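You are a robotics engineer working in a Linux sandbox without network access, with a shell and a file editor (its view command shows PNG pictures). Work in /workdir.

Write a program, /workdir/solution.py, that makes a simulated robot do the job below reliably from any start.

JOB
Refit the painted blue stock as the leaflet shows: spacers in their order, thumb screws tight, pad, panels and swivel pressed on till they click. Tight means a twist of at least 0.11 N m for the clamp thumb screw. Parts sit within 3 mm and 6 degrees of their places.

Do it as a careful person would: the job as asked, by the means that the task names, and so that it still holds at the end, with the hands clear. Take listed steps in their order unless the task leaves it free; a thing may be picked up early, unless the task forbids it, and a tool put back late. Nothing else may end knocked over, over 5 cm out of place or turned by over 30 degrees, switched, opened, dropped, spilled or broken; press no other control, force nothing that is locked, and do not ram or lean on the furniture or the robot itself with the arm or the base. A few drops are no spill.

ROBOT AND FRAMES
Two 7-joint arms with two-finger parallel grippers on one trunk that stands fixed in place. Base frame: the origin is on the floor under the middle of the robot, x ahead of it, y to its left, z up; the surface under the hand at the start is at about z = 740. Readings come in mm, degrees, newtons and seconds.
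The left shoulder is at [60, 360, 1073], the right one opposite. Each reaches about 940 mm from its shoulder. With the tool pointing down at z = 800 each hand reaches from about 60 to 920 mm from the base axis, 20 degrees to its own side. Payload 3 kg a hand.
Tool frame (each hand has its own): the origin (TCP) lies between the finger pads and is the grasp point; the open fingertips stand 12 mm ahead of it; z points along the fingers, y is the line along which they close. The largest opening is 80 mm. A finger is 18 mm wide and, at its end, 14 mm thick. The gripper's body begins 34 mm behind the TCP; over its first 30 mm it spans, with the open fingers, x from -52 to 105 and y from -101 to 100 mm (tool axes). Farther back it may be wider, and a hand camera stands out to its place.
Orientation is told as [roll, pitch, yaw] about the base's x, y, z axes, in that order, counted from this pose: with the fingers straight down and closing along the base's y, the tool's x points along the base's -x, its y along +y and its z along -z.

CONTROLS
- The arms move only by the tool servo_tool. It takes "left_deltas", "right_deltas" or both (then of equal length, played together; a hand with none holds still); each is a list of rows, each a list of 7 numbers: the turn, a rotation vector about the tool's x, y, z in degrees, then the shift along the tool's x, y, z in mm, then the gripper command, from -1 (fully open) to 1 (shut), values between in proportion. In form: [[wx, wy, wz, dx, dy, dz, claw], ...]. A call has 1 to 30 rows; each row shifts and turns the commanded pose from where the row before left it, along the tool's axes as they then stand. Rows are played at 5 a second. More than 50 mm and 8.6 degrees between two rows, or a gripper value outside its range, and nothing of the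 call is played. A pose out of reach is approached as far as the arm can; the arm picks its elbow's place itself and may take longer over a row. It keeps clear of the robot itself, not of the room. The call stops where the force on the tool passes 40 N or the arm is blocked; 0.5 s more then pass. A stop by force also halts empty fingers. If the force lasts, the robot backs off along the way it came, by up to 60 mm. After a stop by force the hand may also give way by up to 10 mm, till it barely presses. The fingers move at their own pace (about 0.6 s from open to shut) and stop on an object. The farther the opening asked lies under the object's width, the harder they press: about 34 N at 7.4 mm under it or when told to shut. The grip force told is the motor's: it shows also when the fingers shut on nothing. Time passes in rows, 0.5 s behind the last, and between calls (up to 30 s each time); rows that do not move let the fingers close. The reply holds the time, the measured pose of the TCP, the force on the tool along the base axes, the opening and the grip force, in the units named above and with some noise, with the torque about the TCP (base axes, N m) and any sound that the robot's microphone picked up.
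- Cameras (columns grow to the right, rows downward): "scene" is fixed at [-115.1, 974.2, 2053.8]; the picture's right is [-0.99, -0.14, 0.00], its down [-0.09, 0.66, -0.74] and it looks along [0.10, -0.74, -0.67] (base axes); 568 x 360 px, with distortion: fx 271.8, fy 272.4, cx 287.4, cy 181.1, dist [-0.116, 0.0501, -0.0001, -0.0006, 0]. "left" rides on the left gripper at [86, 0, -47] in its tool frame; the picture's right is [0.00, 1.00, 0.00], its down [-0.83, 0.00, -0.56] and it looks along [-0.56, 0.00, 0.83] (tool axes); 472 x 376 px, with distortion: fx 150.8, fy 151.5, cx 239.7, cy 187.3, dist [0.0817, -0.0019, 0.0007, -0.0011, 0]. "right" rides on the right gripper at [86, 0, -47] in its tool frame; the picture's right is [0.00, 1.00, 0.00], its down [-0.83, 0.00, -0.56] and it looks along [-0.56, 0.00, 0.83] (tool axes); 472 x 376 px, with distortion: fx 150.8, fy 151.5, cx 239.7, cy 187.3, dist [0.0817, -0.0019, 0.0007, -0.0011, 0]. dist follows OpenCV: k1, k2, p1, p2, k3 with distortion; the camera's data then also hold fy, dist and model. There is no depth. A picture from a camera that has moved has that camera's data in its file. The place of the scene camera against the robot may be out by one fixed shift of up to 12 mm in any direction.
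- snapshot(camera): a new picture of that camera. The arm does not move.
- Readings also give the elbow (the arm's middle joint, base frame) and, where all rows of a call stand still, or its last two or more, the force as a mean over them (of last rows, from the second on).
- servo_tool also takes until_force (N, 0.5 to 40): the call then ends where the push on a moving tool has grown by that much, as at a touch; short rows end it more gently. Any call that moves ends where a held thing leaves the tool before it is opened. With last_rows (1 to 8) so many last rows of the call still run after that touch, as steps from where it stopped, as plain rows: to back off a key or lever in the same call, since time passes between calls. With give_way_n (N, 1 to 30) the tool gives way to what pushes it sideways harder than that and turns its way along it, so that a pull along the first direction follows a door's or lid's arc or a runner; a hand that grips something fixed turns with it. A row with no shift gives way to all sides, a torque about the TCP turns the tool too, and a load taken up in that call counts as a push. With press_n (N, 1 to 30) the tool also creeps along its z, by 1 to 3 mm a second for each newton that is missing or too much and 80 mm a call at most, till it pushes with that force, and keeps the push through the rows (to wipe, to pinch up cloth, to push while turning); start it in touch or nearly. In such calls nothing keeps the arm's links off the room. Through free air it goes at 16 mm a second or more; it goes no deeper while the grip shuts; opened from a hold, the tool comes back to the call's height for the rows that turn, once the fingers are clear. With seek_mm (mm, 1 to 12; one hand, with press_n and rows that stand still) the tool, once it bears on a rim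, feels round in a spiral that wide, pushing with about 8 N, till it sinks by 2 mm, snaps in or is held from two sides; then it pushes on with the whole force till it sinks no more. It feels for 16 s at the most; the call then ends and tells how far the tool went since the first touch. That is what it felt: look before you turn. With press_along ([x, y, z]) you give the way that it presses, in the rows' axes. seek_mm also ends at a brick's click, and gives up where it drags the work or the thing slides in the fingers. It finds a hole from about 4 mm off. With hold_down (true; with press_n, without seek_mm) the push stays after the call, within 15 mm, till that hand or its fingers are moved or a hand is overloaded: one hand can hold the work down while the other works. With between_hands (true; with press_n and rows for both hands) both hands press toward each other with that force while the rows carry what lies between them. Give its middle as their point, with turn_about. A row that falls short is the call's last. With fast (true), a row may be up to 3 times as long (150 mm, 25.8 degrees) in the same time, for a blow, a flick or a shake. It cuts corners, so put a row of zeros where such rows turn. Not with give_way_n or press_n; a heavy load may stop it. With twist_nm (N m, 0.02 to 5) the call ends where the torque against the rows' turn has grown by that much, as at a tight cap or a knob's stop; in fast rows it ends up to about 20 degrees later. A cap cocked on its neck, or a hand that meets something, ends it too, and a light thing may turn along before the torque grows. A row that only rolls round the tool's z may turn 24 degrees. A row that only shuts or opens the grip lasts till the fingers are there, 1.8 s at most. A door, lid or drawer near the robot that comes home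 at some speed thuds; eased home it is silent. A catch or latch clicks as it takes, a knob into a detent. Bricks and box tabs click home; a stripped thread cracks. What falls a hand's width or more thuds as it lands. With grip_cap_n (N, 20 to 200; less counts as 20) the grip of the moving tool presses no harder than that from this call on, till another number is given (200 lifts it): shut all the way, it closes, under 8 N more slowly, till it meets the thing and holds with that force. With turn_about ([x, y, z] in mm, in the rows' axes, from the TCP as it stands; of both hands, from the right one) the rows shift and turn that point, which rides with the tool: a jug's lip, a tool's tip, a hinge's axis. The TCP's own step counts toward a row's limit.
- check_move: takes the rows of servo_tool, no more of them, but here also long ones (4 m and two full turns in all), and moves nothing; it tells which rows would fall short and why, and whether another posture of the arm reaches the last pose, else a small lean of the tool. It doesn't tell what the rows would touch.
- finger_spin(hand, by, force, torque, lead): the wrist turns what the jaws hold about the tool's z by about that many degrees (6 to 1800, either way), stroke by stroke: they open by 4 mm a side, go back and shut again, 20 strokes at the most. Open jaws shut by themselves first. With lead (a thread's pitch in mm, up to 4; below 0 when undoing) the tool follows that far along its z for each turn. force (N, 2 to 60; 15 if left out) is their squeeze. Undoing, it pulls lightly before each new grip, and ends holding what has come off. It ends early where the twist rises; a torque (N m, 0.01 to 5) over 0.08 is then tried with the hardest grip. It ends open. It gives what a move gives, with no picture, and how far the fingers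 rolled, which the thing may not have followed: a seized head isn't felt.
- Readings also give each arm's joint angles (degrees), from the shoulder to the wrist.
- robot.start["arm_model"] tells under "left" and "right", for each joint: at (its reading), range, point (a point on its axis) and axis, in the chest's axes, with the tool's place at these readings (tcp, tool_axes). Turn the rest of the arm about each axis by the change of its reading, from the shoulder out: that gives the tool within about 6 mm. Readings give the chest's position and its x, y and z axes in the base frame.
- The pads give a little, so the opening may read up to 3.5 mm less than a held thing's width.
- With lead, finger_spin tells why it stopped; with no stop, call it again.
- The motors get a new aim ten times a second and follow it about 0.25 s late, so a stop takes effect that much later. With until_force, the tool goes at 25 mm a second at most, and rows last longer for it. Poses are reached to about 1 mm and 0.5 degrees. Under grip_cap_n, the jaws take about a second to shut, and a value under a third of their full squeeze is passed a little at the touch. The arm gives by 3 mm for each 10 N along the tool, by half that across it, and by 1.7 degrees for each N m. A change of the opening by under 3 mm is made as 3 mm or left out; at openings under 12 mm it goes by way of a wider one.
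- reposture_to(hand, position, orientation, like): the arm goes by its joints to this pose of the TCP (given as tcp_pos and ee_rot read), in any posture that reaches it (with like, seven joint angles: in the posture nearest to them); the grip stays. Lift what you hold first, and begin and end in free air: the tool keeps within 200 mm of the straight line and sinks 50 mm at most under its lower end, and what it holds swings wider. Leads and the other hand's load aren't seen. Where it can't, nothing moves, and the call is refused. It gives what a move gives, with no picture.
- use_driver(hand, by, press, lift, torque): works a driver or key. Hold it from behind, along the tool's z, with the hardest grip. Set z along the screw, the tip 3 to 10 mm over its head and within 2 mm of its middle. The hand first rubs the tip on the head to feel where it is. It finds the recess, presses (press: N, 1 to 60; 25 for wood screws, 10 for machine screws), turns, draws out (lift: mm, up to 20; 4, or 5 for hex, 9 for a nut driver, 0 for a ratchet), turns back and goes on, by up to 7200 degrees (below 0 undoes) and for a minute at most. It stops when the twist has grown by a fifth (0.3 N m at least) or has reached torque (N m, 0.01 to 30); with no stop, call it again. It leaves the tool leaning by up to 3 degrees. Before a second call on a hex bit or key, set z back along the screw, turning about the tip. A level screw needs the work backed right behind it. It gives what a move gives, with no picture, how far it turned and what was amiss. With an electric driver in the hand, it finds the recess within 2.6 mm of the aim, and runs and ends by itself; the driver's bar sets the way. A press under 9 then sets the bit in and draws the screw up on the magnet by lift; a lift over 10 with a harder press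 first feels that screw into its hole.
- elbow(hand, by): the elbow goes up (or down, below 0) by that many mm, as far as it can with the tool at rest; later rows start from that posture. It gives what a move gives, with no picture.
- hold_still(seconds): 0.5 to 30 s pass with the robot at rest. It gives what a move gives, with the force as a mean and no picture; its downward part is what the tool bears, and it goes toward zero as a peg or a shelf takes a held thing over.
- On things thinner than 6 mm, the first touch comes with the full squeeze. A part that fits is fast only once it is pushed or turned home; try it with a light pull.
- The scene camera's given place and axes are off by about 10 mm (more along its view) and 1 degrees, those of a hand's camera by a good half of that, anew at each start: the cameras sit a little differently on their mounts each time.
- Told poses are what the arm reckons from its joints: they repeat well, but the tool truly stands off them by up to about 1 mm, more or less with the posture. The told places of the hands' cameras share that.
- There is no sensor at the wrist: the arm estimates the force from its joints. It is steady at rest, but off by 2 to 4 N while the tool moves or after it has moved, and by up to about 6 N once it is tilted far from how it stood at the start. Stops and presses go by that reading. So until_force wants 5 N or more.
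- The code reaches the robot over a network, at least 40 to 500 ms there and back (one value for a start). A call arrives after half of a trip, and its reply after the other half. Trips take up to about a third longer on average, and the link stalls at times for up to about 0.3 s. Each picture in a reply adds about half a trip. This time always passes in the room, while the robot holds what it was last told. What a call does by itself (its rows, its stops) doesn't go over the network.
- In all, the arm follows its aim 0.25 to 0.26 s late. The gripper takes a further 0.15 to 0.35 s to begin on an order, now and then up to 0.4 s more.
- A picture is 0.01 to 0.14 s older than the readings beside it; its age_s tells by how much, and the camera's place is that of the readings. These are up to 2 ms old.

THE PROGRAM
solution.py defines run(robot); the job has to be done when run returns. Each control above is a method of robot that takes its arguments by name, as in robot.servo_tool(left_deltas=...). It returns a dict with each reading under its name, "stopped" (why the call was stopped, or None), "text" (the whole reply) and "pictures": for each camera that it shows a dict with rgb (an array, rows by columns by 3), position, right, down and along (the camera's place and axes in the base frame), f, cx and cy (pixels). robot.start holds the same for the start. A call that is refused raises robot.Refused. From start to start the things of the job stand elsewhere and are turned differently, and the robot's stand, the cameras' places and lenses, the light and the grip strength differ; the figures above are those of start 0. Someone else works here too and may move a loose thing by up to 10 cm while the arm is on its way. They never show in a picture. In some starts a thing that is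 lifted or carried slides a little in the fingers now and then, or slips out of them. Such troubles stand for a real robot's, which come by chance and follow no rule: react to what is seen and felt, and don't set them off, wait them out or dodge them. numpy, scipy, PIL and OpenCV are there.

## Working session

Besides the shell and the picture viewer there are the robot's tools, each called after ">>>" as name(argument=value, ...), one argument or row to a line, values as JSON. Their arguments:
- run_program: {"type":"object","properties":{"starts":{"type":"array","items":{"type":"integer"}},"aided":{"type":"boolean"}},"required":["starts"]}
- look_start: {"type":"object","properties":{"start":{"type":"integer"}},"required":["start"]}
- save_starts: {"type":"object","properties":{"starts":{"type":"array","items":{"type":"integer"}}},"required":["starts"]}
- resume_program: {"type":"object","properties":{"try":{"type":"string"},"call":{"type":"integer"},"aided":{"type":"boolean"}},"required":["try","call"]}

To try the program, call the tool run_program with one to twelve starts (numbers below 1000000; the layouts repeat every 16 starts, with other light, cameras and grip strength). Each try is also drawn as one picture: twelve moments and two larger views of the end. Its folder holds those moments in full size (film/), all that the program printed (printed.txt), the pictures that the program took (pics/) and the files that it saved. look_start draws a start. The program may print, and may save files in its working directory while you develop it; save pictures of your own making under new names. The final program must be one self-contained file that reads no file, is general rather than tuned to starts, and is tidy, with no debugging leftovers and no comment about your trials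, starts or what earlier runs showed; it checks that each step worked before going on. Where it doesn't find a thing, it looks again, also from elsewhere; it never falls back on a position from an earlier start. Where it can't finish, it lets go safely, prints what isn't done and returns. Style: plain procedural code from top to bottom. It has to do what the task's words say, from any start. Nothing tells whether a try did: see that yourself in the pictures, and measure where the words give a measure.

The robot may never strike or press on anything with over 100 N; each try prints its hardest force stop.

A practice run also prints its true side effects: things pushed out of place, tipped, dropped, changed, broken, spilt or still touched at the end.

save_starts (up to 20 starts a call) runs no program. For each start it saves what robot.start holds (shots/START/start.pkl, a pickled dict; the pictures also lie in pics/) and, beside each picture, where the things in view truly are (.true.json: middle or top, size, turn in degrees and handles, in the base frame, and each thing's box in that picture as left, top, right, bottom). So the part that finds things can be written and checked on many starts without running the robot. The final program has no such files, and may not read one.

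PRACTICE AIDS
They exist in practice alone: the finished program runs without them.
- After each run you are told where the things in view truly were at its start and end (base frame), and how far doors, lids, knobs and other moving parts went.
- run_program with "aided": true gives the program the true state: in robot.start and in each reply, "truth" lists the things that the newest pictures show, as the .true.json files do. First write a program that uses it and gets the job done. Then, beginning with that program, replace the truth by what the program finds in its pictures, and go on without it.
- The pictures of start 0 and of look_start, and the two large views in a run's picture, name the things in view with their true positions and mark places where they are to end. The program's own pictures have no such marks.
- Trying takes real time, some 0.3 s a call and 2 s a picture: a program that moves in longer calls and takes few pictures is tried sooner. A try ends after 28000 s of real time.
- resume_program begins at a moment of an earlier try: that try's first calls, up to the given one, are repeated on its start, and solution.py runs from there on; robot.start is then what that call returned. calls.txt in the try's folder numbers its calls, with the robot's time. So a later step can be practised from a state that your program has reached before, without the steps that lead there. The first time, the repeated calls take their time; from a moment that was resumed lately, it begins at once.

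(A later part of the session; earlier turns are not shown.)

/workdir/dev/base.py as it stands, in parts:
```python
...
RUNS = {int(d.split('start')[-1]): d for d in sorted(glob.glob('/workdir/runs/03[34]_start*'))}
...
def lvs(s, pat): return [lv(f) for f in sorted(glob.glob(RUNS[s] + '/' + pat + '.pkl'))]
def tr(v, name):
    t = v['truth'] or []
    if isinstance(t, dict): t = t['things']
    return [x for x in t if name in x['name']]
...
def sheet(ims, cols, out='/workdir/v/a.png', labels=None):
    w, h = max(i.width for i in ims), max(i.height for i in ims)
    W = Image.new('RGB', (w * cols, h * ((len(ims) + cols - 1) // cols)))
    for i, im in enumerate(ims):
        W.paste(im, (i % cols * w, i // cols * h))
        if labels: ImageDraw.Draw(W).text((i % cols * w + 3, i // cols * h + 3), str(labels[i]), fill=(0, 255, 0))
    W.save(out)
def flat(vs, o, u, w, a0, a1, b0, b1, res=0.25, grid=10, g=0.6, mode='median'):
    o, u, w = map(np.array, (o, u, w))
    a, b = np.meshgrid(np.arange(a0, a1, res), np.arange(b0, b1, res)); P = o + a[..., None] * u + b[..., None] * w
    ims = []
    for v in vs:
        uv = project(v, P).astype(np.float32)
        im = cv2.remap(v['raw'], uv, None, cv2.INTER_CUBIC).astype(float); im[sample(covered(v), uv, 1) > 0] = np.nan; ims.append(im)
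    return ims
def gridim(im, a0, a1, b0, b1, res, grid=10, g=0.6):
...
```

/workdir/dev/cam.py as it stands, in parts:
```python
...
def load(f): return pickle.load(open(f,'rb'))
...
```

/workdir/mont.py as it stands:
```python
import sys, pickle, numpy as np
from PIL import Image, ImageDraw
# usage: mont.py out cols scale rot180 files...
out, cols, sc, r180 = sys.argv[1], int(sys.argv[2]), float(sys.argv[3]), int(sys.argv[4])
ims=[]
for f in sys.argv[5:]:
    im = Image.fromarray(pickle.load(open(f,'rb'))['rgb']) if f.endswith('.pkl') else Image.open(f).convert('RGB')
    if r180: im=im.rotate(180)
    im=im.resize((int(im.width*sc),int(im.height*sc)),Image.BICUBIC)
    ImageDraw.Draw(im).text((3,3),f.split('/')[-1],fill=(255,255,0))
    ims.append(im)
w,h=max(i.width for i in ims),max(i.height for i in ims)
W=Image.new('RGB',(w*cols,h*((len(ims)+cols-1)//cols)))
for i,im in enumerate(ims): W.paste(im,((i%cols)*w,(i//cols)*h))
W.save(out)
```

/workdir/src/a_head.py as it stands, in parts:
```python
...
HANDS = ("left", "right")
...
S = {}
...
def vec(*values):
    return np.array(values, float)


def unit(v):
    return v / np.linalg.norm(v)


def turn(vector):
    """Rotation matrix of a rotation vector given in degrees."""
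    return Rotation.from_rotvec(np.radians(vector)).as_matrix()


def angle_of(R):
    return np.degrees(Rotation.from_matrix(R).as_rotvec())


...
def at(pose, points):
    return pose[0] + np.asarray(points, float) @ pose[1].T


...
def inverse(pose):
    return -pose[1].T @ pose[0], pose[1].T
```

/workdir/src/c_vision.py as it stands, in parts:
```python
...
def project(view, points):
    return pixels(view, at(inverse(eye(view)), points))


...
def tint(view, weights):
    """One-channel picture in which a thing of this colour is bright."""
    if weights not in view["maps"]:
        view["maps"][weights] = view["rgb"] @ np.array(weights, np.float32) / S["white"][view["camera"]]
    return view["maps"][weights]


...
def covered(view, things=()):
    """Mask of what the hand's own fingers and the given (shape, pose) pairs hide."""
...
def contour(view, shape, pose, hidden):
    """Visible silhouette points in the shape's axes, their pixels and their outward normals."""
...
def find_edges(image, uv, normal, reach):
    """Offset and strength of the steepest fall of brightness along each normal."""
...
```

View /workdir/v/a.png

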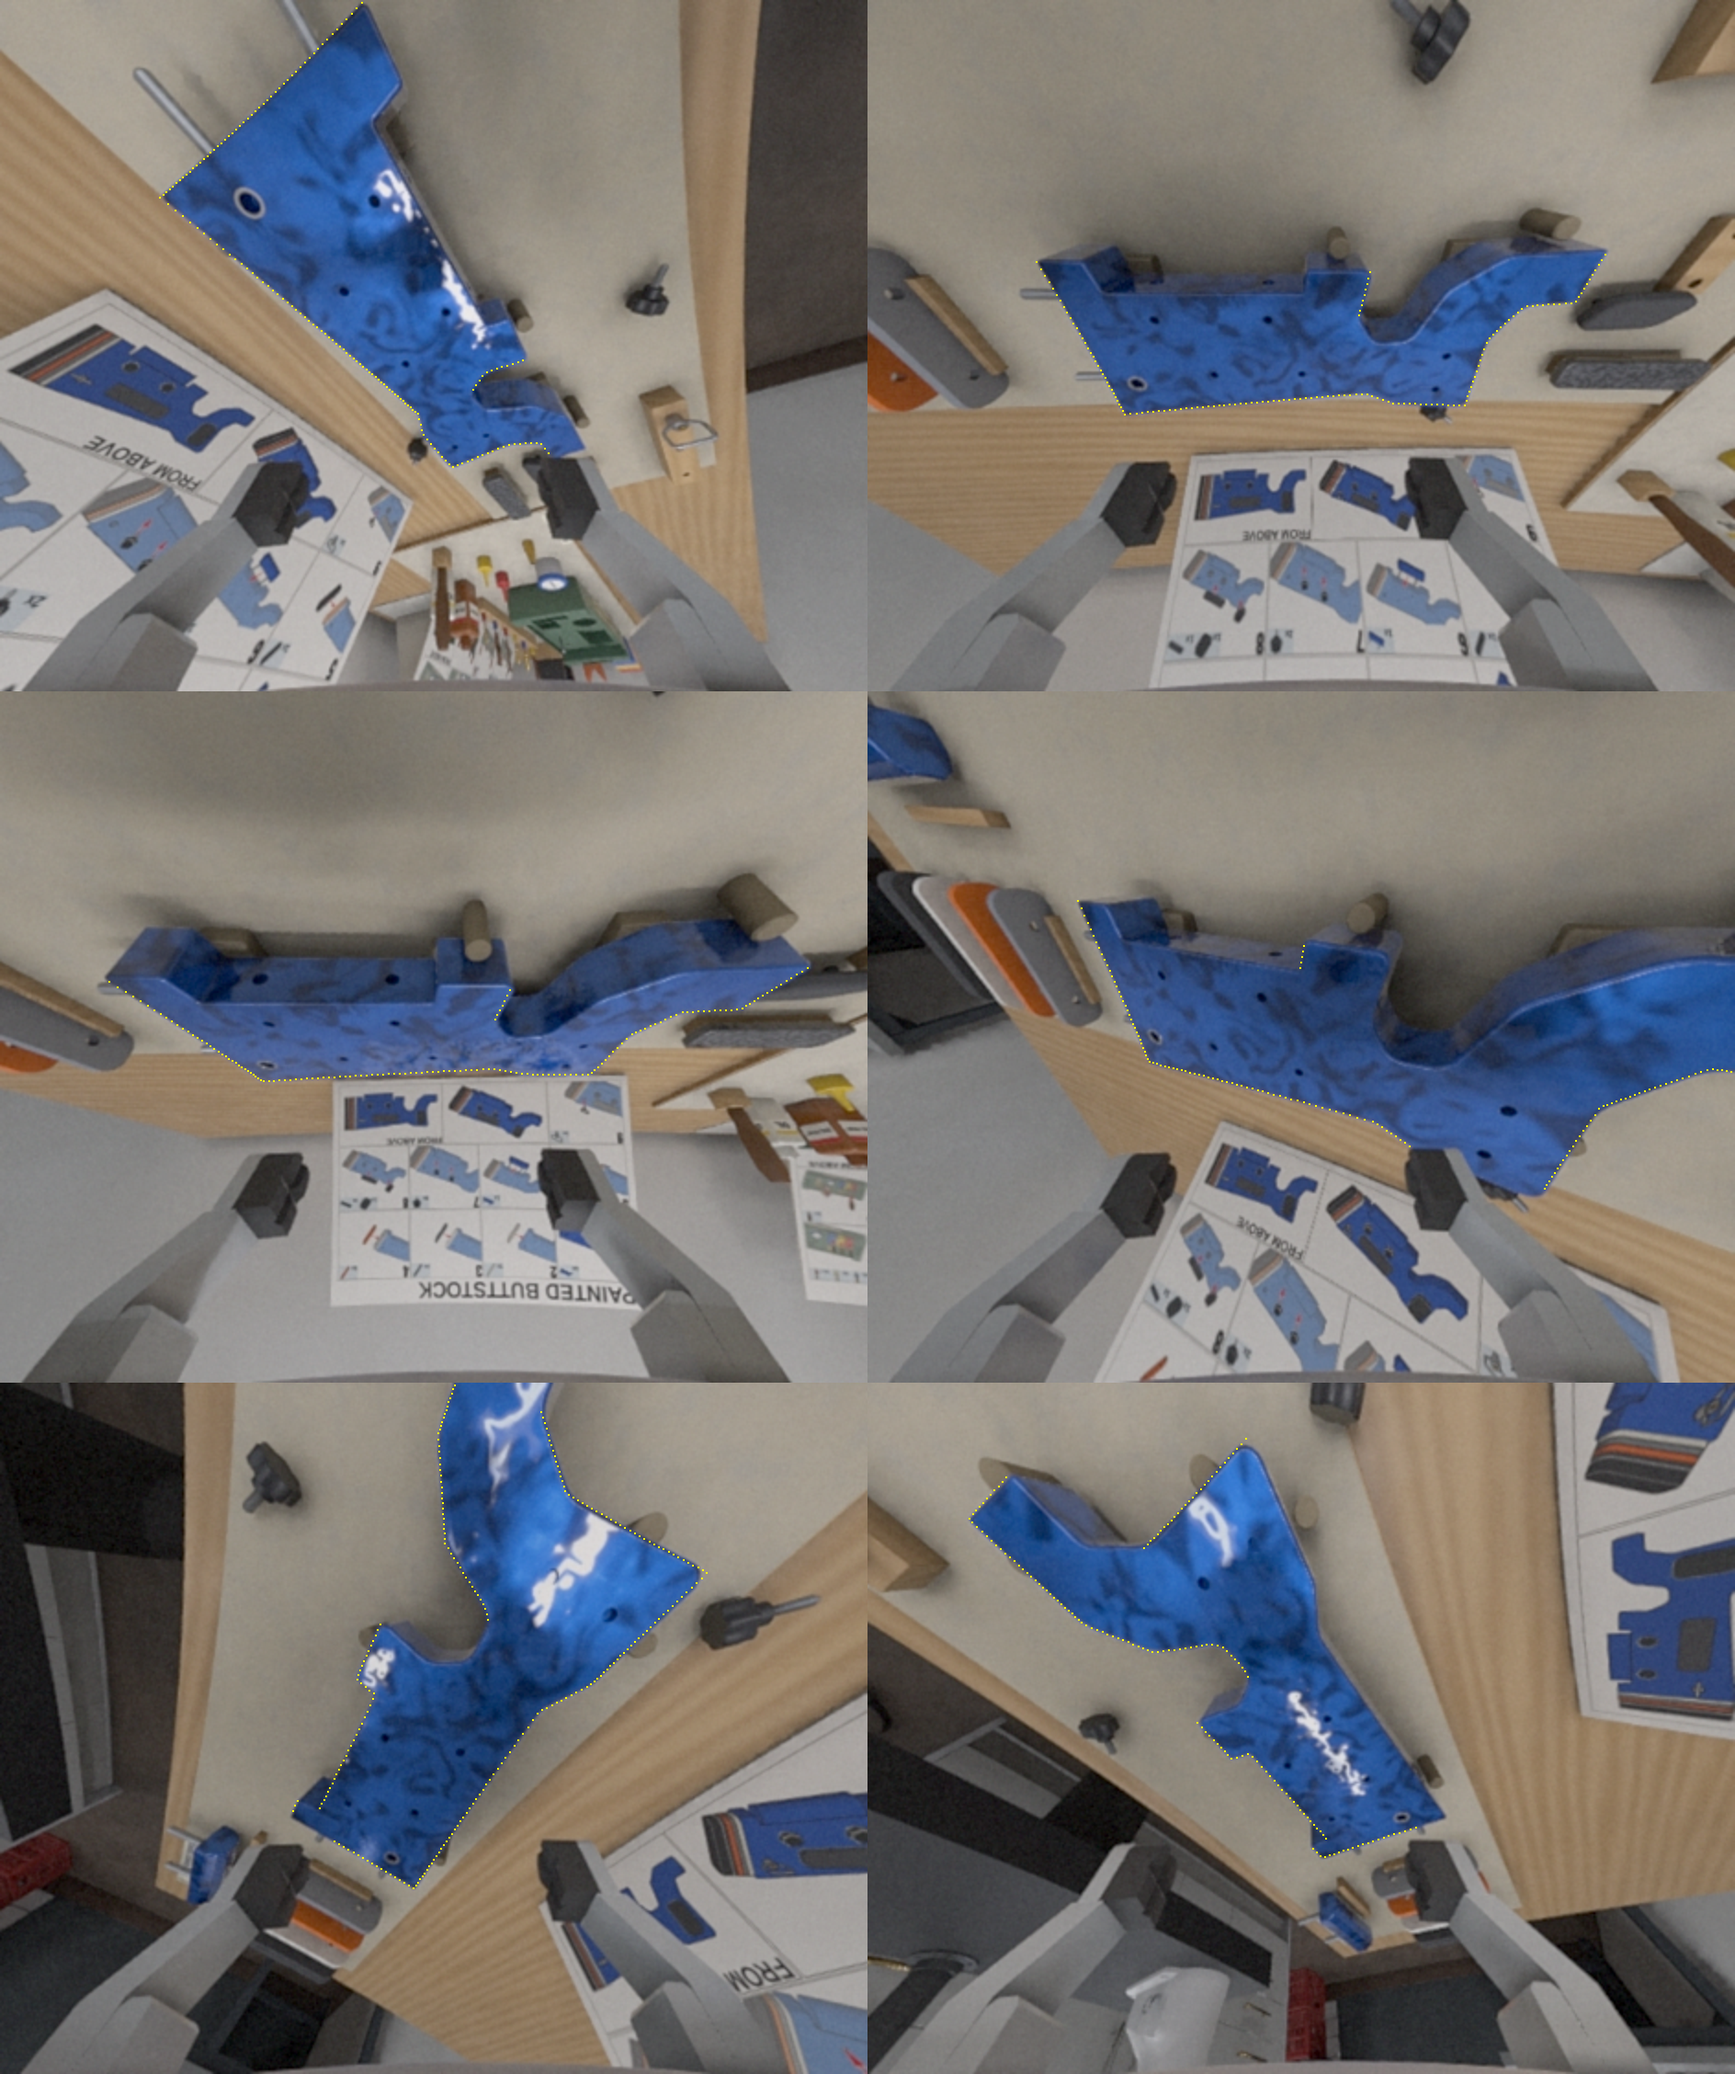

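```bash
cd /workdir; cat > dev/t2.py <<'E'
exec(open('/workdir/dev/base.py').read())
O = STOCK['outline'].copy()
O[:, :2] += [0.7, 1.4]
def split(O, i, d=2.5):
    a, b, c = O[i - 1], O[i], O[(i + 1) % len(O)]
    return np.vstack([O[:i], b + unit(a - b) * d, b + unit(c - b) * d, O[i + 1:]])
for i in (18, 6): O = split(O, i)
STOCK['outline'] = O
data = {}
for s in sorted(RUNS):
    for h in HANDS:
        vs = lvs(s, 'cal_%s*' % h)
        for v in vs: tint(v, BLUE); del v['rgb']; v['rgb'] = v['raw']
        c = np.array(tr(vs[1], 'butt stock')[0]['centre'])
        data[s, h] = dict(vs=vs, c=c, pose=(c, np.eye(3)), mount=np.zeros(6))
for it in range(8):
    A, b, W, G = [], [], [], []
    for (s, h), d in data.items():
        S['mount'][h] = d['mount']
        d['pose'], sup = fit(STOCK, d['pose'], d['vs'], vec(5, 5, 2, 0.5, 0.5, 2), reaches=(10, 8, 6, 4, 2.5, 1.5, 1.5, 1.5) if it == 0 else (2, 1.5), mount_play=5)
        d['mount'] = S['mount'][h]; d['sup'] = sup
        O = STOCK['outline']
        for v in d['vs']:
            P, uv, n = contour(v, STOCK, d['pose'], covered(v))
            if len(P) < 4: continue
            off, st = find_edges(tint(v, BLUE), uv, n, 1.5)
            E = np.roll(O, -1, 0) - O
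            t = np.clip(((P[:, None] - O) * E).sum(2) / (E * E).sum(1), 0, 1)
            k = np.argmin(np.linalg.norm(O + t[..., None] * E - P[:, None], axis=2), 1); t = t[np.arange(len(P)), k]
            J = np.stack([((project(v, at(d['pose'], P + 0.05 * a)) - uv) * n).sum(1) / 0.05 for a in (X, Y)], 1)
            M = np.zeros((len(P), len(O), 2)); M[np.arange(len(P)), k] = J * (1 - t)[:, None]; M[np.arange(len(P)), (k + 1) % len(O)] += J * t[:, None]
            sight = at(d['pose'], P) - eye(v)[0]; dist = np.linalg.norm(sight, axis=1)
            g = (np.cross(Z, E[k] / np.linalg.norm(E[k], axis=1)[:, None]) * sight).sum(1)
            A.append(M.reshape(len(P), -1)); b.append(off); W.append(np.clip(st / 0.25, 0, 1) ** 2 / (1 + (off / 0.5) ** 2)); G.append(np.c_[np.degrees(np.arctan2(g, -sight[:, 2])), dist, st])
    A, b, W, G = np.vstack(A), np.concatenate(b), np.concatenate(W), np.vstack(G)
    A = np.c_[A, np.ones(len(A))]
    x = np.linalg.solve(A.T @ (A * W[:, None]) + np.eye(A.shape[1]) * 3, A.T @ (W * b))
    STOCK['outline'][:, :2] += x[:-1].reshape(-1, 2)
    dp = np.array([np.r_[d['pose'][0] - d['c'], angle_of(d['pose'][1])] for d in data.values()])
    print(it, 'bias %.2f' % x[-1], 'rms %.3f' % np.sqrt(np.average(b ** 2, weights=W)), 'sup %.3f' % np.mean([d['sup'] for d in data.values()]), dp.mean(0), dp.std(0))
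for a in range(0, 80, 10):
    m = (G[:, 0] > a) & (G[:, 0] <= a + 10); print(a, m.sum(), '%.2f' % np.average(b[m], weights=W[m]), end=' | ')
print(); print(STOCK['outline'][:, :2].round(1).tolist())
pickle.dump((STOCK['outline'], {k: (d['mount'], d['pose']) for k, d in data.items()}), open('dev/cal.pkl', 'wb'))
acc = {}
for (s, h), d in data.items():
    S['mount'][h] = d['mount']
    for v in d['vs']:
        pose, _ = fit(STOCK, d['pose'], [v], vec(.5, .5, .3, 0.1, 0.1, .1), reaches=(1.5,))
        for key, z, rng in (('top', 19, (-80, 80, -180, 180)), ('rod', 0, (-60, 60, -215, -155))):
            o = at(pose, vec(0, 0, z)); im = flat([v], o, pose[1][:, 0], pose[1][:, 1], *rng, res=0.25)[0]
            a, bb = np.meshgrid(np.arange(rng[0], rng[1], .25), np.arange(rng[2], rng[3], .25))
            e = at(inverse(pose), eye(v)[0]); dist = np.sqrt((a - e[0]) ** 2 + (bb - e[1]) ** 2 + (z - e[2]) ** 2)
            w = ((e[2] - z) / dist ** 2 * 150) ** 4 * ~np.isnan(im[..., 0]) * (np.nan_to_num(im[..., 0]) < (150 if key == 'top' else 300)) + 1e-9
            t = acc.setdefault(key, [0, 0]); t[0] = t[0] + np.nan_to_num(im) * w[..., None]; t[1] = t[1] + w
top, rod = (acc[k][0] / acc[k][1][..., None] for k in ('top', 'rod'))
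pickle.dump((top, rod), open('dev/top.pkl', 'wb'))
im = gridim(top, -80, 80, -180, 180, .25, 20); d = ImageDraw.Draw(im)
d.line([tuple((p[:2] + [80, 180]) * 4) for p in [*STOCK['outline'], STOCK['outline'][0]]], fill=(255, 255, 0))
W = Image.new('RGB', (1440, 900)); W.paste(im.rotate(90, expand=True), (0, 0)); W.paste(gridim(rod, -60, 60, -215, -155, .25), (0, 650)); W.save('v/a.png')
E
python dev/t2.py
```

```text
0 bias 0.07 rms 0.292 sup 0.868 [-0.05 -0.01 -0.78  0.05 -0.21  0.1 ] [0.78 0.9  0.5  0.09 0.13 0.15]
1 bias 0.06 rms 0.260 sup 0.901 [-0.09 -0.03 -0.76  0.05 -0.2   0.14] [0.8  0.89 0.5  0.1  0.12 0.16]
2 bias 0.03 rms 0.244 sup 0.907 [-0.12 -0.05 -0.72  0.05 -0.19  0.16] [0.81 0.89 0.48 0.1  0.12 0.17]
3 bias 0.00 rms 0.236 sup 0.909 [-0.13 -0.06 -0.68  0.04 -0.17  0.17] [0.81 0.89 0.48 0.1  0.11 0.17]
4 bias -0.02 rms 0.233 sup 0.910 [-0.14 -0.07 -0.64  0.04 -0.16  0.17] [0.81 0.9  0.47 0.1  0.11 0.17]
5 bias -0.04 rms 0.234 sup 0.910 [-0.15 -0.08 -0.6   0.04 -0.15  0.18] [0.81 0.9  0.47 0.1  0.11 0.18]
6 bias -0.06 rms 0.237 sup 0.911 [-0.16 -0.1  -0.58  0.04 -0.15  0.18] [0.82 0.9  0.47 0.1  0.11 0.17]
7 bias -0.07 rms 0.241 sup 0.911 [-0.17 -0.11 -0.56  0.04 -0.14  0.19] [0.82 0.9  0.47 0.1  0.11 0.18]
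0 3955 0.00 | 10 4814 -0.07 | 20 5107 -0.08 | 30 5772 -0.10 | 40 4504 -0.07 | 50 3831 -0.01 | 60 3107 -0.05 | 70 28 -0.21 | 
[[68.0, -166.8], [-65.3, -166.6], [-65.1, -141.8], [-45.4, -138.6], [-45.0, -10.3], [-61.5, -6.6], [-60.0, 30.6], [-55.8, 34.0], [-24.9, 29.8], [-7.1, 40.9], [-4.5, 49.0], [-6.0, 65.0], [-12.1, 71.1], [-45.9, 85.4], [-66.8, 114.9], [-67.8, 167.0], [-35.5, 166.6], [-32.7, 137.9], [-5.7, 123.7], [56.7, 127.9], [62.3, 123.3], [59.5, 68.6], [47.8, 41.8]]
```

View /workdir/v/a.png

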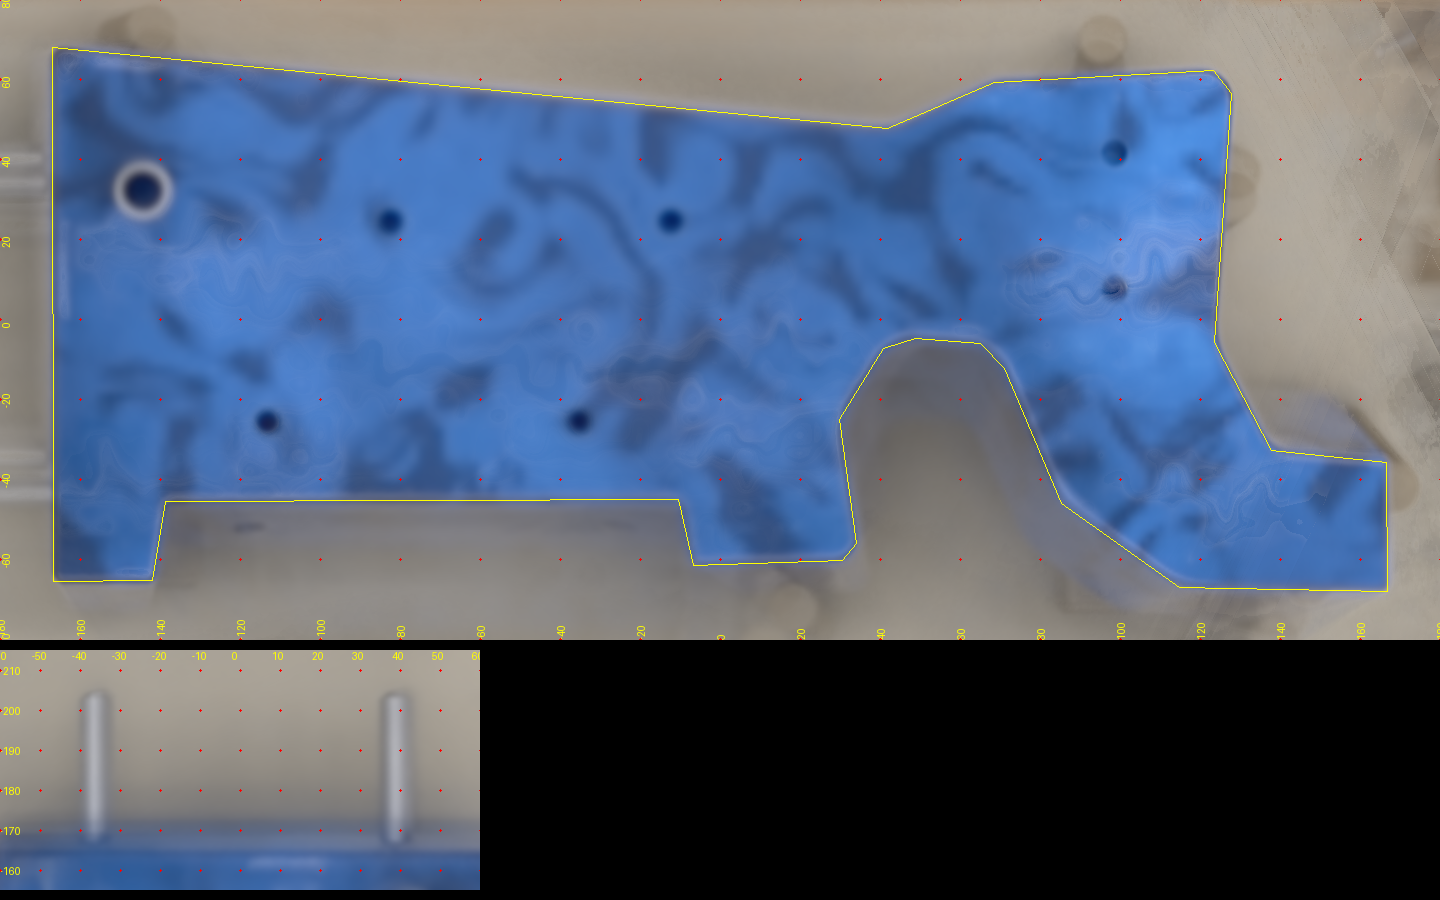

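```bash
cd /workdir; cat > dev/t3.py <<'E'
exec(open('/workdir/dev/base.py').read())
O, cal = pickle.load(open('dev/cal.pkl', 'rb'))
O = (O @ turn(0.19 * Z).T + [-0.17, -0.11, 0]); O[:, 2] = 18.5
STOCK['outline'] = O; print(O[:, :2].round(1).tolist())
acc = {}; dp = []; new = {}
for s in sorted(RUNS):
  for h in HANDS:
    vs = lvs(s, 'cal_%s*' % h); c = np.array(tr(vs[1], 'butt stock')[0]['centre'])
    S['mount'][h] = cal[s, h][0]
    P0, sup = fit(STOCK, (c, np.eye(3)), vs, vec(5, 5, 2, 0.5, 0.5, 2), reaches=(4, 2.5, 1.5, 1.5), mount_play=5)
    new[s, h] = (S['mount'][h], P0); dp.append(np.r_[P0[0] - c, angle_of(P0[1])])
    B = np.array(tr(vs[1], 'work board')[0]['centre']) * [1, 1, 0]
    for v in vs + lvs(s, 'over_%s*' % h):
        pose, _ = fit(STOCK, P0, [v], vec(.5, .5, .3, 0.1, 0.1, .1), reaches=(1.5,))
        for key, z, rng, res in (('top', 19, (-80, 80, -180, 180), .25), ('rod', 0, (-60, 60, -215, -155), .25), ('b764', -21, (-220, 120, -520, 380), 1), ('b772', -13, (-220, 120, -520, 380), 1), ('b788', 3, (-220, 120, -520, 380), 1), ('b752', -33, (-220, 120, -520, 380), 1)):
            o = at(pose, vec(0, 0, z)); im = flat([v], o, pose[1][:, 0], pose[1][:, 1], *rng, res=res)[0]
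            a, bb = np.meshgrid(np.arange(rng[0], rng[1], res), np.arange(rng[2], rng[3], res))
            e = at(inverse(pose), eye(v)[0]); dist = np.sqrt((a - e[0]) ** 2 + (bb - e[1]) ** 2 + (z - e[2]) ** 2)
            w = ((e[2] - z) / dist ** 2 * 150) ** 4 * ~np.isnan(im[..., 0]) * (np.nan_to_num(im[..., 0]) < (150 if key == 'top' else 300)) * (np.nan_to_num(im.sum(2)) > 0) + 1e-12
            t = acc.setdefault(key, [0, 0]); t[0] = t[0] + np.nan_to_num(im) * w[..., None]; t[1] = t[1] + w
print(np.mean(dp, 0), np.std(dp, 0))
pickle.dump((O, new), open('dev/cal2.pkl', 'wb'))
M = {k: a[0] / a[1][..., None] for k, a in acc.items()}
top = M['top']; a, b = np.meshgrid(np.arange(-80, 80, .25), np.arange(-180, 180, .25))
for (x, y, r) in ((42, 98.5, 4.5), (8, 98.5, 4.5), (24.5, -12.5, 4.5), (24.5, -82.5, 4.5), (-25.5, -35.5, 4.5), (-25.5, -113.5, 4.5), (32.5, -144.5, -9)):
    for _ in range(5):
        m = np.hypot(a - x, b - y) < abs(r); I = top[..., 2] if r > 0 else -top[..., 0]
        w = np.maximum(np.percentile(I[m], 60) - I[m], 0); x, y = np.average(a[m], weights=w), np.average(b[m], weights=w)
    print('%.2f %.2f' % (x, y), end=' | ')
rod = M['rod']; xs = np.arange(-60, 60, .25); prof = (rod[..., 2] - rod[..., 0])[60:150].mean(0)
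for x in (-36, 39):
    m = abs(xs - x) < 6; w = np.maximum(prof[m] - prof[m].min() - 3, 0); print('rod %.2f' % np.average(xs[m], weights=w), end=' ')
sheet([gridim(M[k], -220, 120, -520, 380, 1, 40).resize((476, 1260)) for k in ('b752', 'b764', 'b772', 'b788')], 4, labels=(752, 764, 772, 788))
pickle.dump(M, open('dev/top.pkl', 'wb'))
E
python dev/t3.py
```

```text
[[68.4, -166.7], [-64.9, -166.9], [-64.8, -142.2], [-45.1, -138.8], [-45.1, -10.5], [-61.6, -6.9], [-60.3, 30.3], [-56.1, 33.7], [-25.2, 29.6], [-7.4, 40.7], [-4.9, 48.9], [-6.4, 64.9], [-12.5, 70.9], [-46.4, 85.1], [-67.3, 114.5], [-68.5, 166.6], [-36.2, 166.4], [-33.3, 137.7], [-6.3, 123.5], [56.1, 128.0], [61.7, 123.4], [59.1, 68.7], [47.5, 41.8]]
[-0.   -0.01 -0.04  0.04 -0.13 -0.  ] [0.82 0.91 0.47 0.1  0.1  0.17]
41.75 99.20 | 6.86 98.39 | 24.24 -12.32 | 24.34 -83.02 | -25.51 -35.29 | -25.76 -113.19 | 31.91 -143.96 | rod -35.72 rod 39.36 
```

View /workdir/v/a.png

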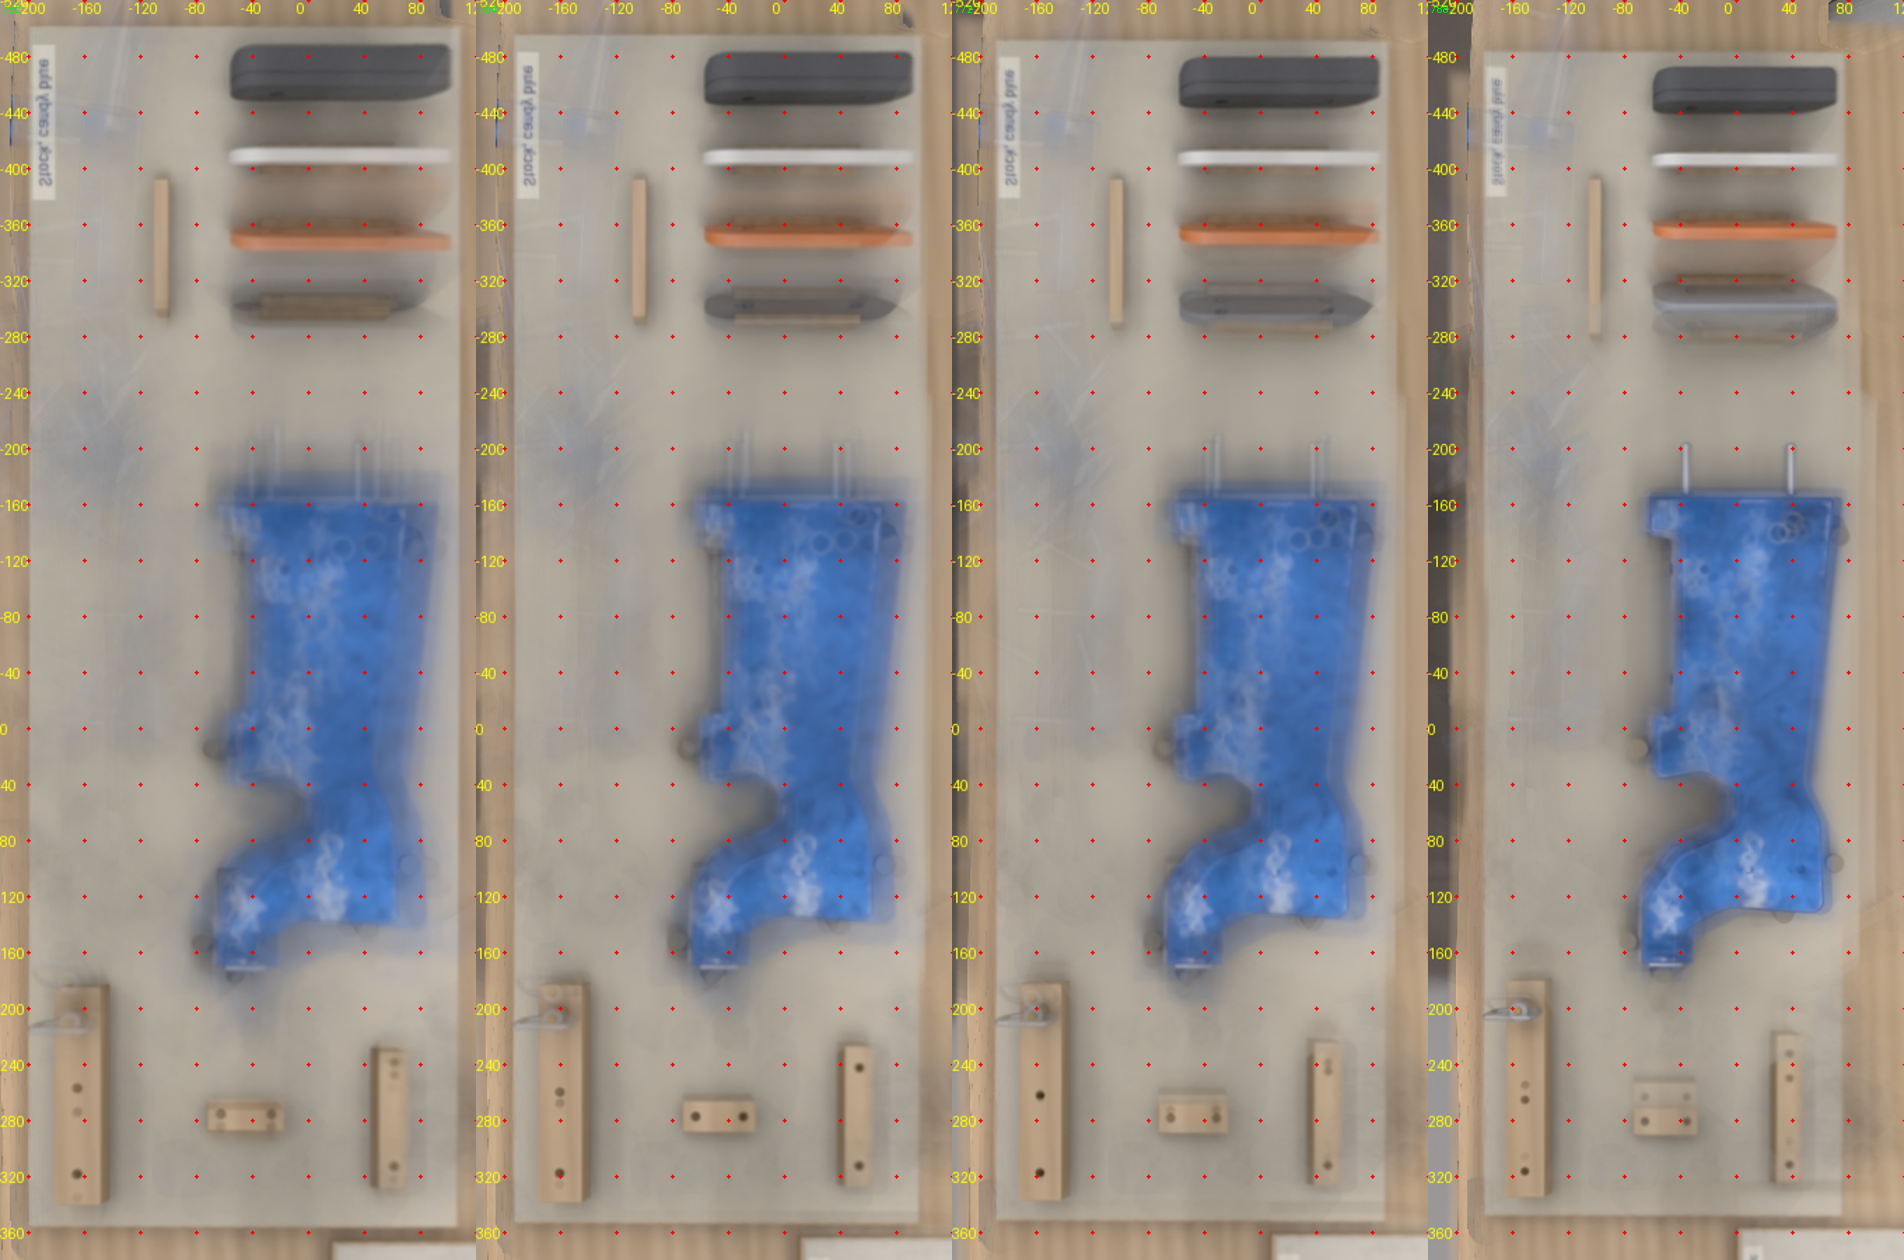

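```bash
cd /workdir; cat > dev/t4.py <<'E'
exec(open('/workdir/dev/base.py').read())
M = pickle.load(open('dev/top.pkl', 'rb')); top = M['top'].astype(np.float32)
th = np.radians(np.arange(0, 360, 10)); N = np.c_[np.cos(th), np.sin(th)]
for (x, y, r, ch) in ((41.2, 98.6, 3.1, 1), (7.3, 98.4, 3.1, 1), (24.4, -12.5, 3.1, 1), (24.4, -82.6, 3.1, 1), (-25.5, -35.5, 3.1, 1), (-25.5, -113.2, 3.1, 1), (32.5, -144.4, 4.5, 0), (32.5, -144.4, 7.5, -1)):
    I = -top[..., ch] if ch >= 0 else top[..., 0].copy()
    for _ in range(4):
        off, st = find_edges(np.ascontiguousarray(I), ((vec(x, y) + r * N) + [80, 180]) * 4, N, 5)
        A = np.c_[N, np.ones(len(N))] * st[:, None] ** .5; d = np.linalg.lstsq(A, off / 4 * st ** .5, rcond=None)[0]; x, y, r = x + d[0], y + d[1], r + d[2]
    print('%.2f %.2f r%.2f' % (x, y, r), end=' | ')
v = lvs(2, 'over_left1')[0]
print()
for t in v['truth'] if isinstance(v['truth'], list) else v['truth']['things']: print({k: t[k] for k in t if k in ('name', 'size', 'tilt', 'yaw')})
v = lvs(2, 'rack_1')[0]
for t in v['truth'] if isinstance(v['truth'], list) else v['truth']['things']: print({k: t[k] for k in t if k in ('name', 'size', 'tilt', 'yaw')})
E
python dev/t4.py; ls runs/004_start5 runs/030_start5 runs/028_start5 runs/029_start5 | tr '\n' ' '; python mont.py v/a.png 4 1 0 runs/033_start6/rack_*.pkl runs/033_start6/swivel_*.pkl runs/033_start6/cheek_*.pkl runs/033_start6/screw0_[01].pkl
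```

```text
40.95 98.46 r3.15 | 7.09 98.26 r3.00 | 24.25 -12.47 r2.92 | 24.31 -82.55 r2.94 | -25.86 -35.57 r3.02 | -25.61 -113.51 r2.64 | 32.36 -144.37 r4.85 | 32.33 -144.27 r7.33 | 
{'name': 'white butt spacer', 'size': [135.0, 39.0, 8.0], 'yaw': 0.0, 'tilt': 90}
{'name': 'grey butt spacer', 'size': [135.0, 39.0, 8.0], 'yaw': 0.0, 'tilt': 90}
{'name': 'orange butt spacer', 'size': [135.0, 39.0, 8.0], 'yaw': 0.0, 'tilt': 90}
{'name': 'blue cheek rest', 'size': [120.0, 79.0, 38.0], 'yaw': 93.0, 'tilt': 0}
{'name': 'black recoil pad', 'size': [135.0, 39.0, 26.0], 'yaw': 0.0, 'tilt': 90}
{'name': 'clamp thumb screw', 'size': [27.0, 27.0, 37.0], 'yaw': -77.0, 'tilt': 90}
{'name': 'clamp thumb screw', 'size': [27.0, 27.0, 37.0], 'yaw': -54.0, 'tilt': 90}
{'name': 'carbon side panel', 'size': [110.0, 32.0, 17.0], 'yaw': -90.0, 'tilt': 0}
{'name': 'rubber grip panel', 'size': [38.0, 58.0, 20.0], 'yaw': -178.0, 'tilt': 25}
{'name': 'push button swivel', 'size': [38.0, 14.0, 41.0], 'yaw': 0.0, 'tilt': 0}
{'name': 'blue butt stock', 'size': [335.0, 138.0, 38.0], 'yaw': -90.0, 'tilt': 0}
{'name': 'beige work board', 'size': [860.0, 310.0, 48.0], 'yaw': -90.0, 'tilt': 0}
{'name': 'stock leaflet', 'size': [420.0, 193.0, 265.0], 'yaw': -88.0, 'tilt': 0}
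{'name': 'brass rod guide', 'size': [20.0, 20.0, 30.0], 'yaw': -90.0, 'tilt': 0}
{'name': 'wooden rod handle', 'size': [24.0, 24.0, 110.0], 'yaw': -90.0, 'tilt': 0}
{'name': 'yellow spout cap', 'size': [27.0, 27.0, 40.0], 'yaw': -90.0, 'tilt': 0}
{'name': 'white butt spacer', 'size': [135.0, 39.0, 8.0], 'yaw': 0.0, 'tilt': 90}
{'name': 'grey butt spacer', 'size': [135.0, 39.0, 8.0], 'yaw': 0.0, 'tilt': 90}
{'name': 'orange butt spacer', 'size': [135.0, 39.0, 8.0], 'yaw': 0.0, 'tilt': 90}
{'name': 'blue cheek rest', 'size': [120.0, 79.0, 38.0], 'yaw': 93.0, 'tilt': 0}
{'name': 'black recoil pad', 'size': [135.0, 39.0, 26.0], 'yaw': 0.0, 'tilt': 90}
{'name': 'clamp thumb screw', 'size': [27.0, 27.0, 37.0], 'yaw': -77.0, 'tilt': 90}
{'name': 'clamp thumb screw', 'size': [27.0, 27.0, 37.0], 'yaw': -54.0, 'tilt': 90}
{'name': 'carbon side panel', 'size': [110.0, 32.0, 17.0], 'yaw': -90.0, 'tilt': 0}
{'name': 'rubber grip panel', 'size': [38.0, 58.0, 20.0], 'yaw': -178.0, 'tilt': 25}
{'name': 'push button swivel', 'size': [38.0, 14.0, 41.0], 'yaw': 0.0, 'tilt': 0}
{'name': 'beige work board', 'size': [860.0, 310.0, 48.0], 'yaw': -90.0, 'tilt': 0}
{'name': 'brass rod guide', 'size': [20.0, 20.0, 30.0], 'yaw': -90.0, 'tilt': 0}
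{'name': 'blue butt stock', 'size': [335.0, 138.0, 38.0], 'yaw': -90.0, 'tilt': 0}
{'name': 'patch tin', 'size': [50.0, 50.0, 30.0], 'yaw': -90.0, 'tilt': 0}
runs/004_start5: butta.pkl buttb.pkl calls.txt cara.pkl carb.pkl carc.pkl cheeka.pkl cheekb.pkl comb0.pkl comb1.pkl comb2.pkl film film.png pics printed.txt ruba.pkl rubb.pkl rubc.pkl scr0a.pkl scr0b.pkl scr0c.pkl scr1a.pkl scr1b.pkl scr1c.pkl solution.py spa.pkl spb.pkl spc.pkl spd.pkl sw0.pkl sw1.pkl sw2.pkl top0.pkl top1.pkl top2.pkl top3.pkl top4.pkl top5.pkl topall.pkl  runs/028_start5: c0.pkl c1.pkl c2.pkl c3.pkl c4.pkl c5.pkl c6.pkl c7.pkl calls.txt film film.png pics printed.txt s0.pkl s1.pkl s2.pkl s3.pkl s4.pkl s5.pkl solution.py  runs/029_start5: calls.txt film film.png pics printed.txt s10.pkl s11.pkl s6.pkl s7.pkl s8.pkl s9.pkl solution.py  runs/030_start5: calls.txt film film.png p0.pkl p1.pkl p10.pkl p11.pkl p12.pkl p2.pkl p3.pkl p4.pkl p5.pkl p6.pkl p7.pkl p8.pkl p9.pkl pics printed.txt solution.py 
```

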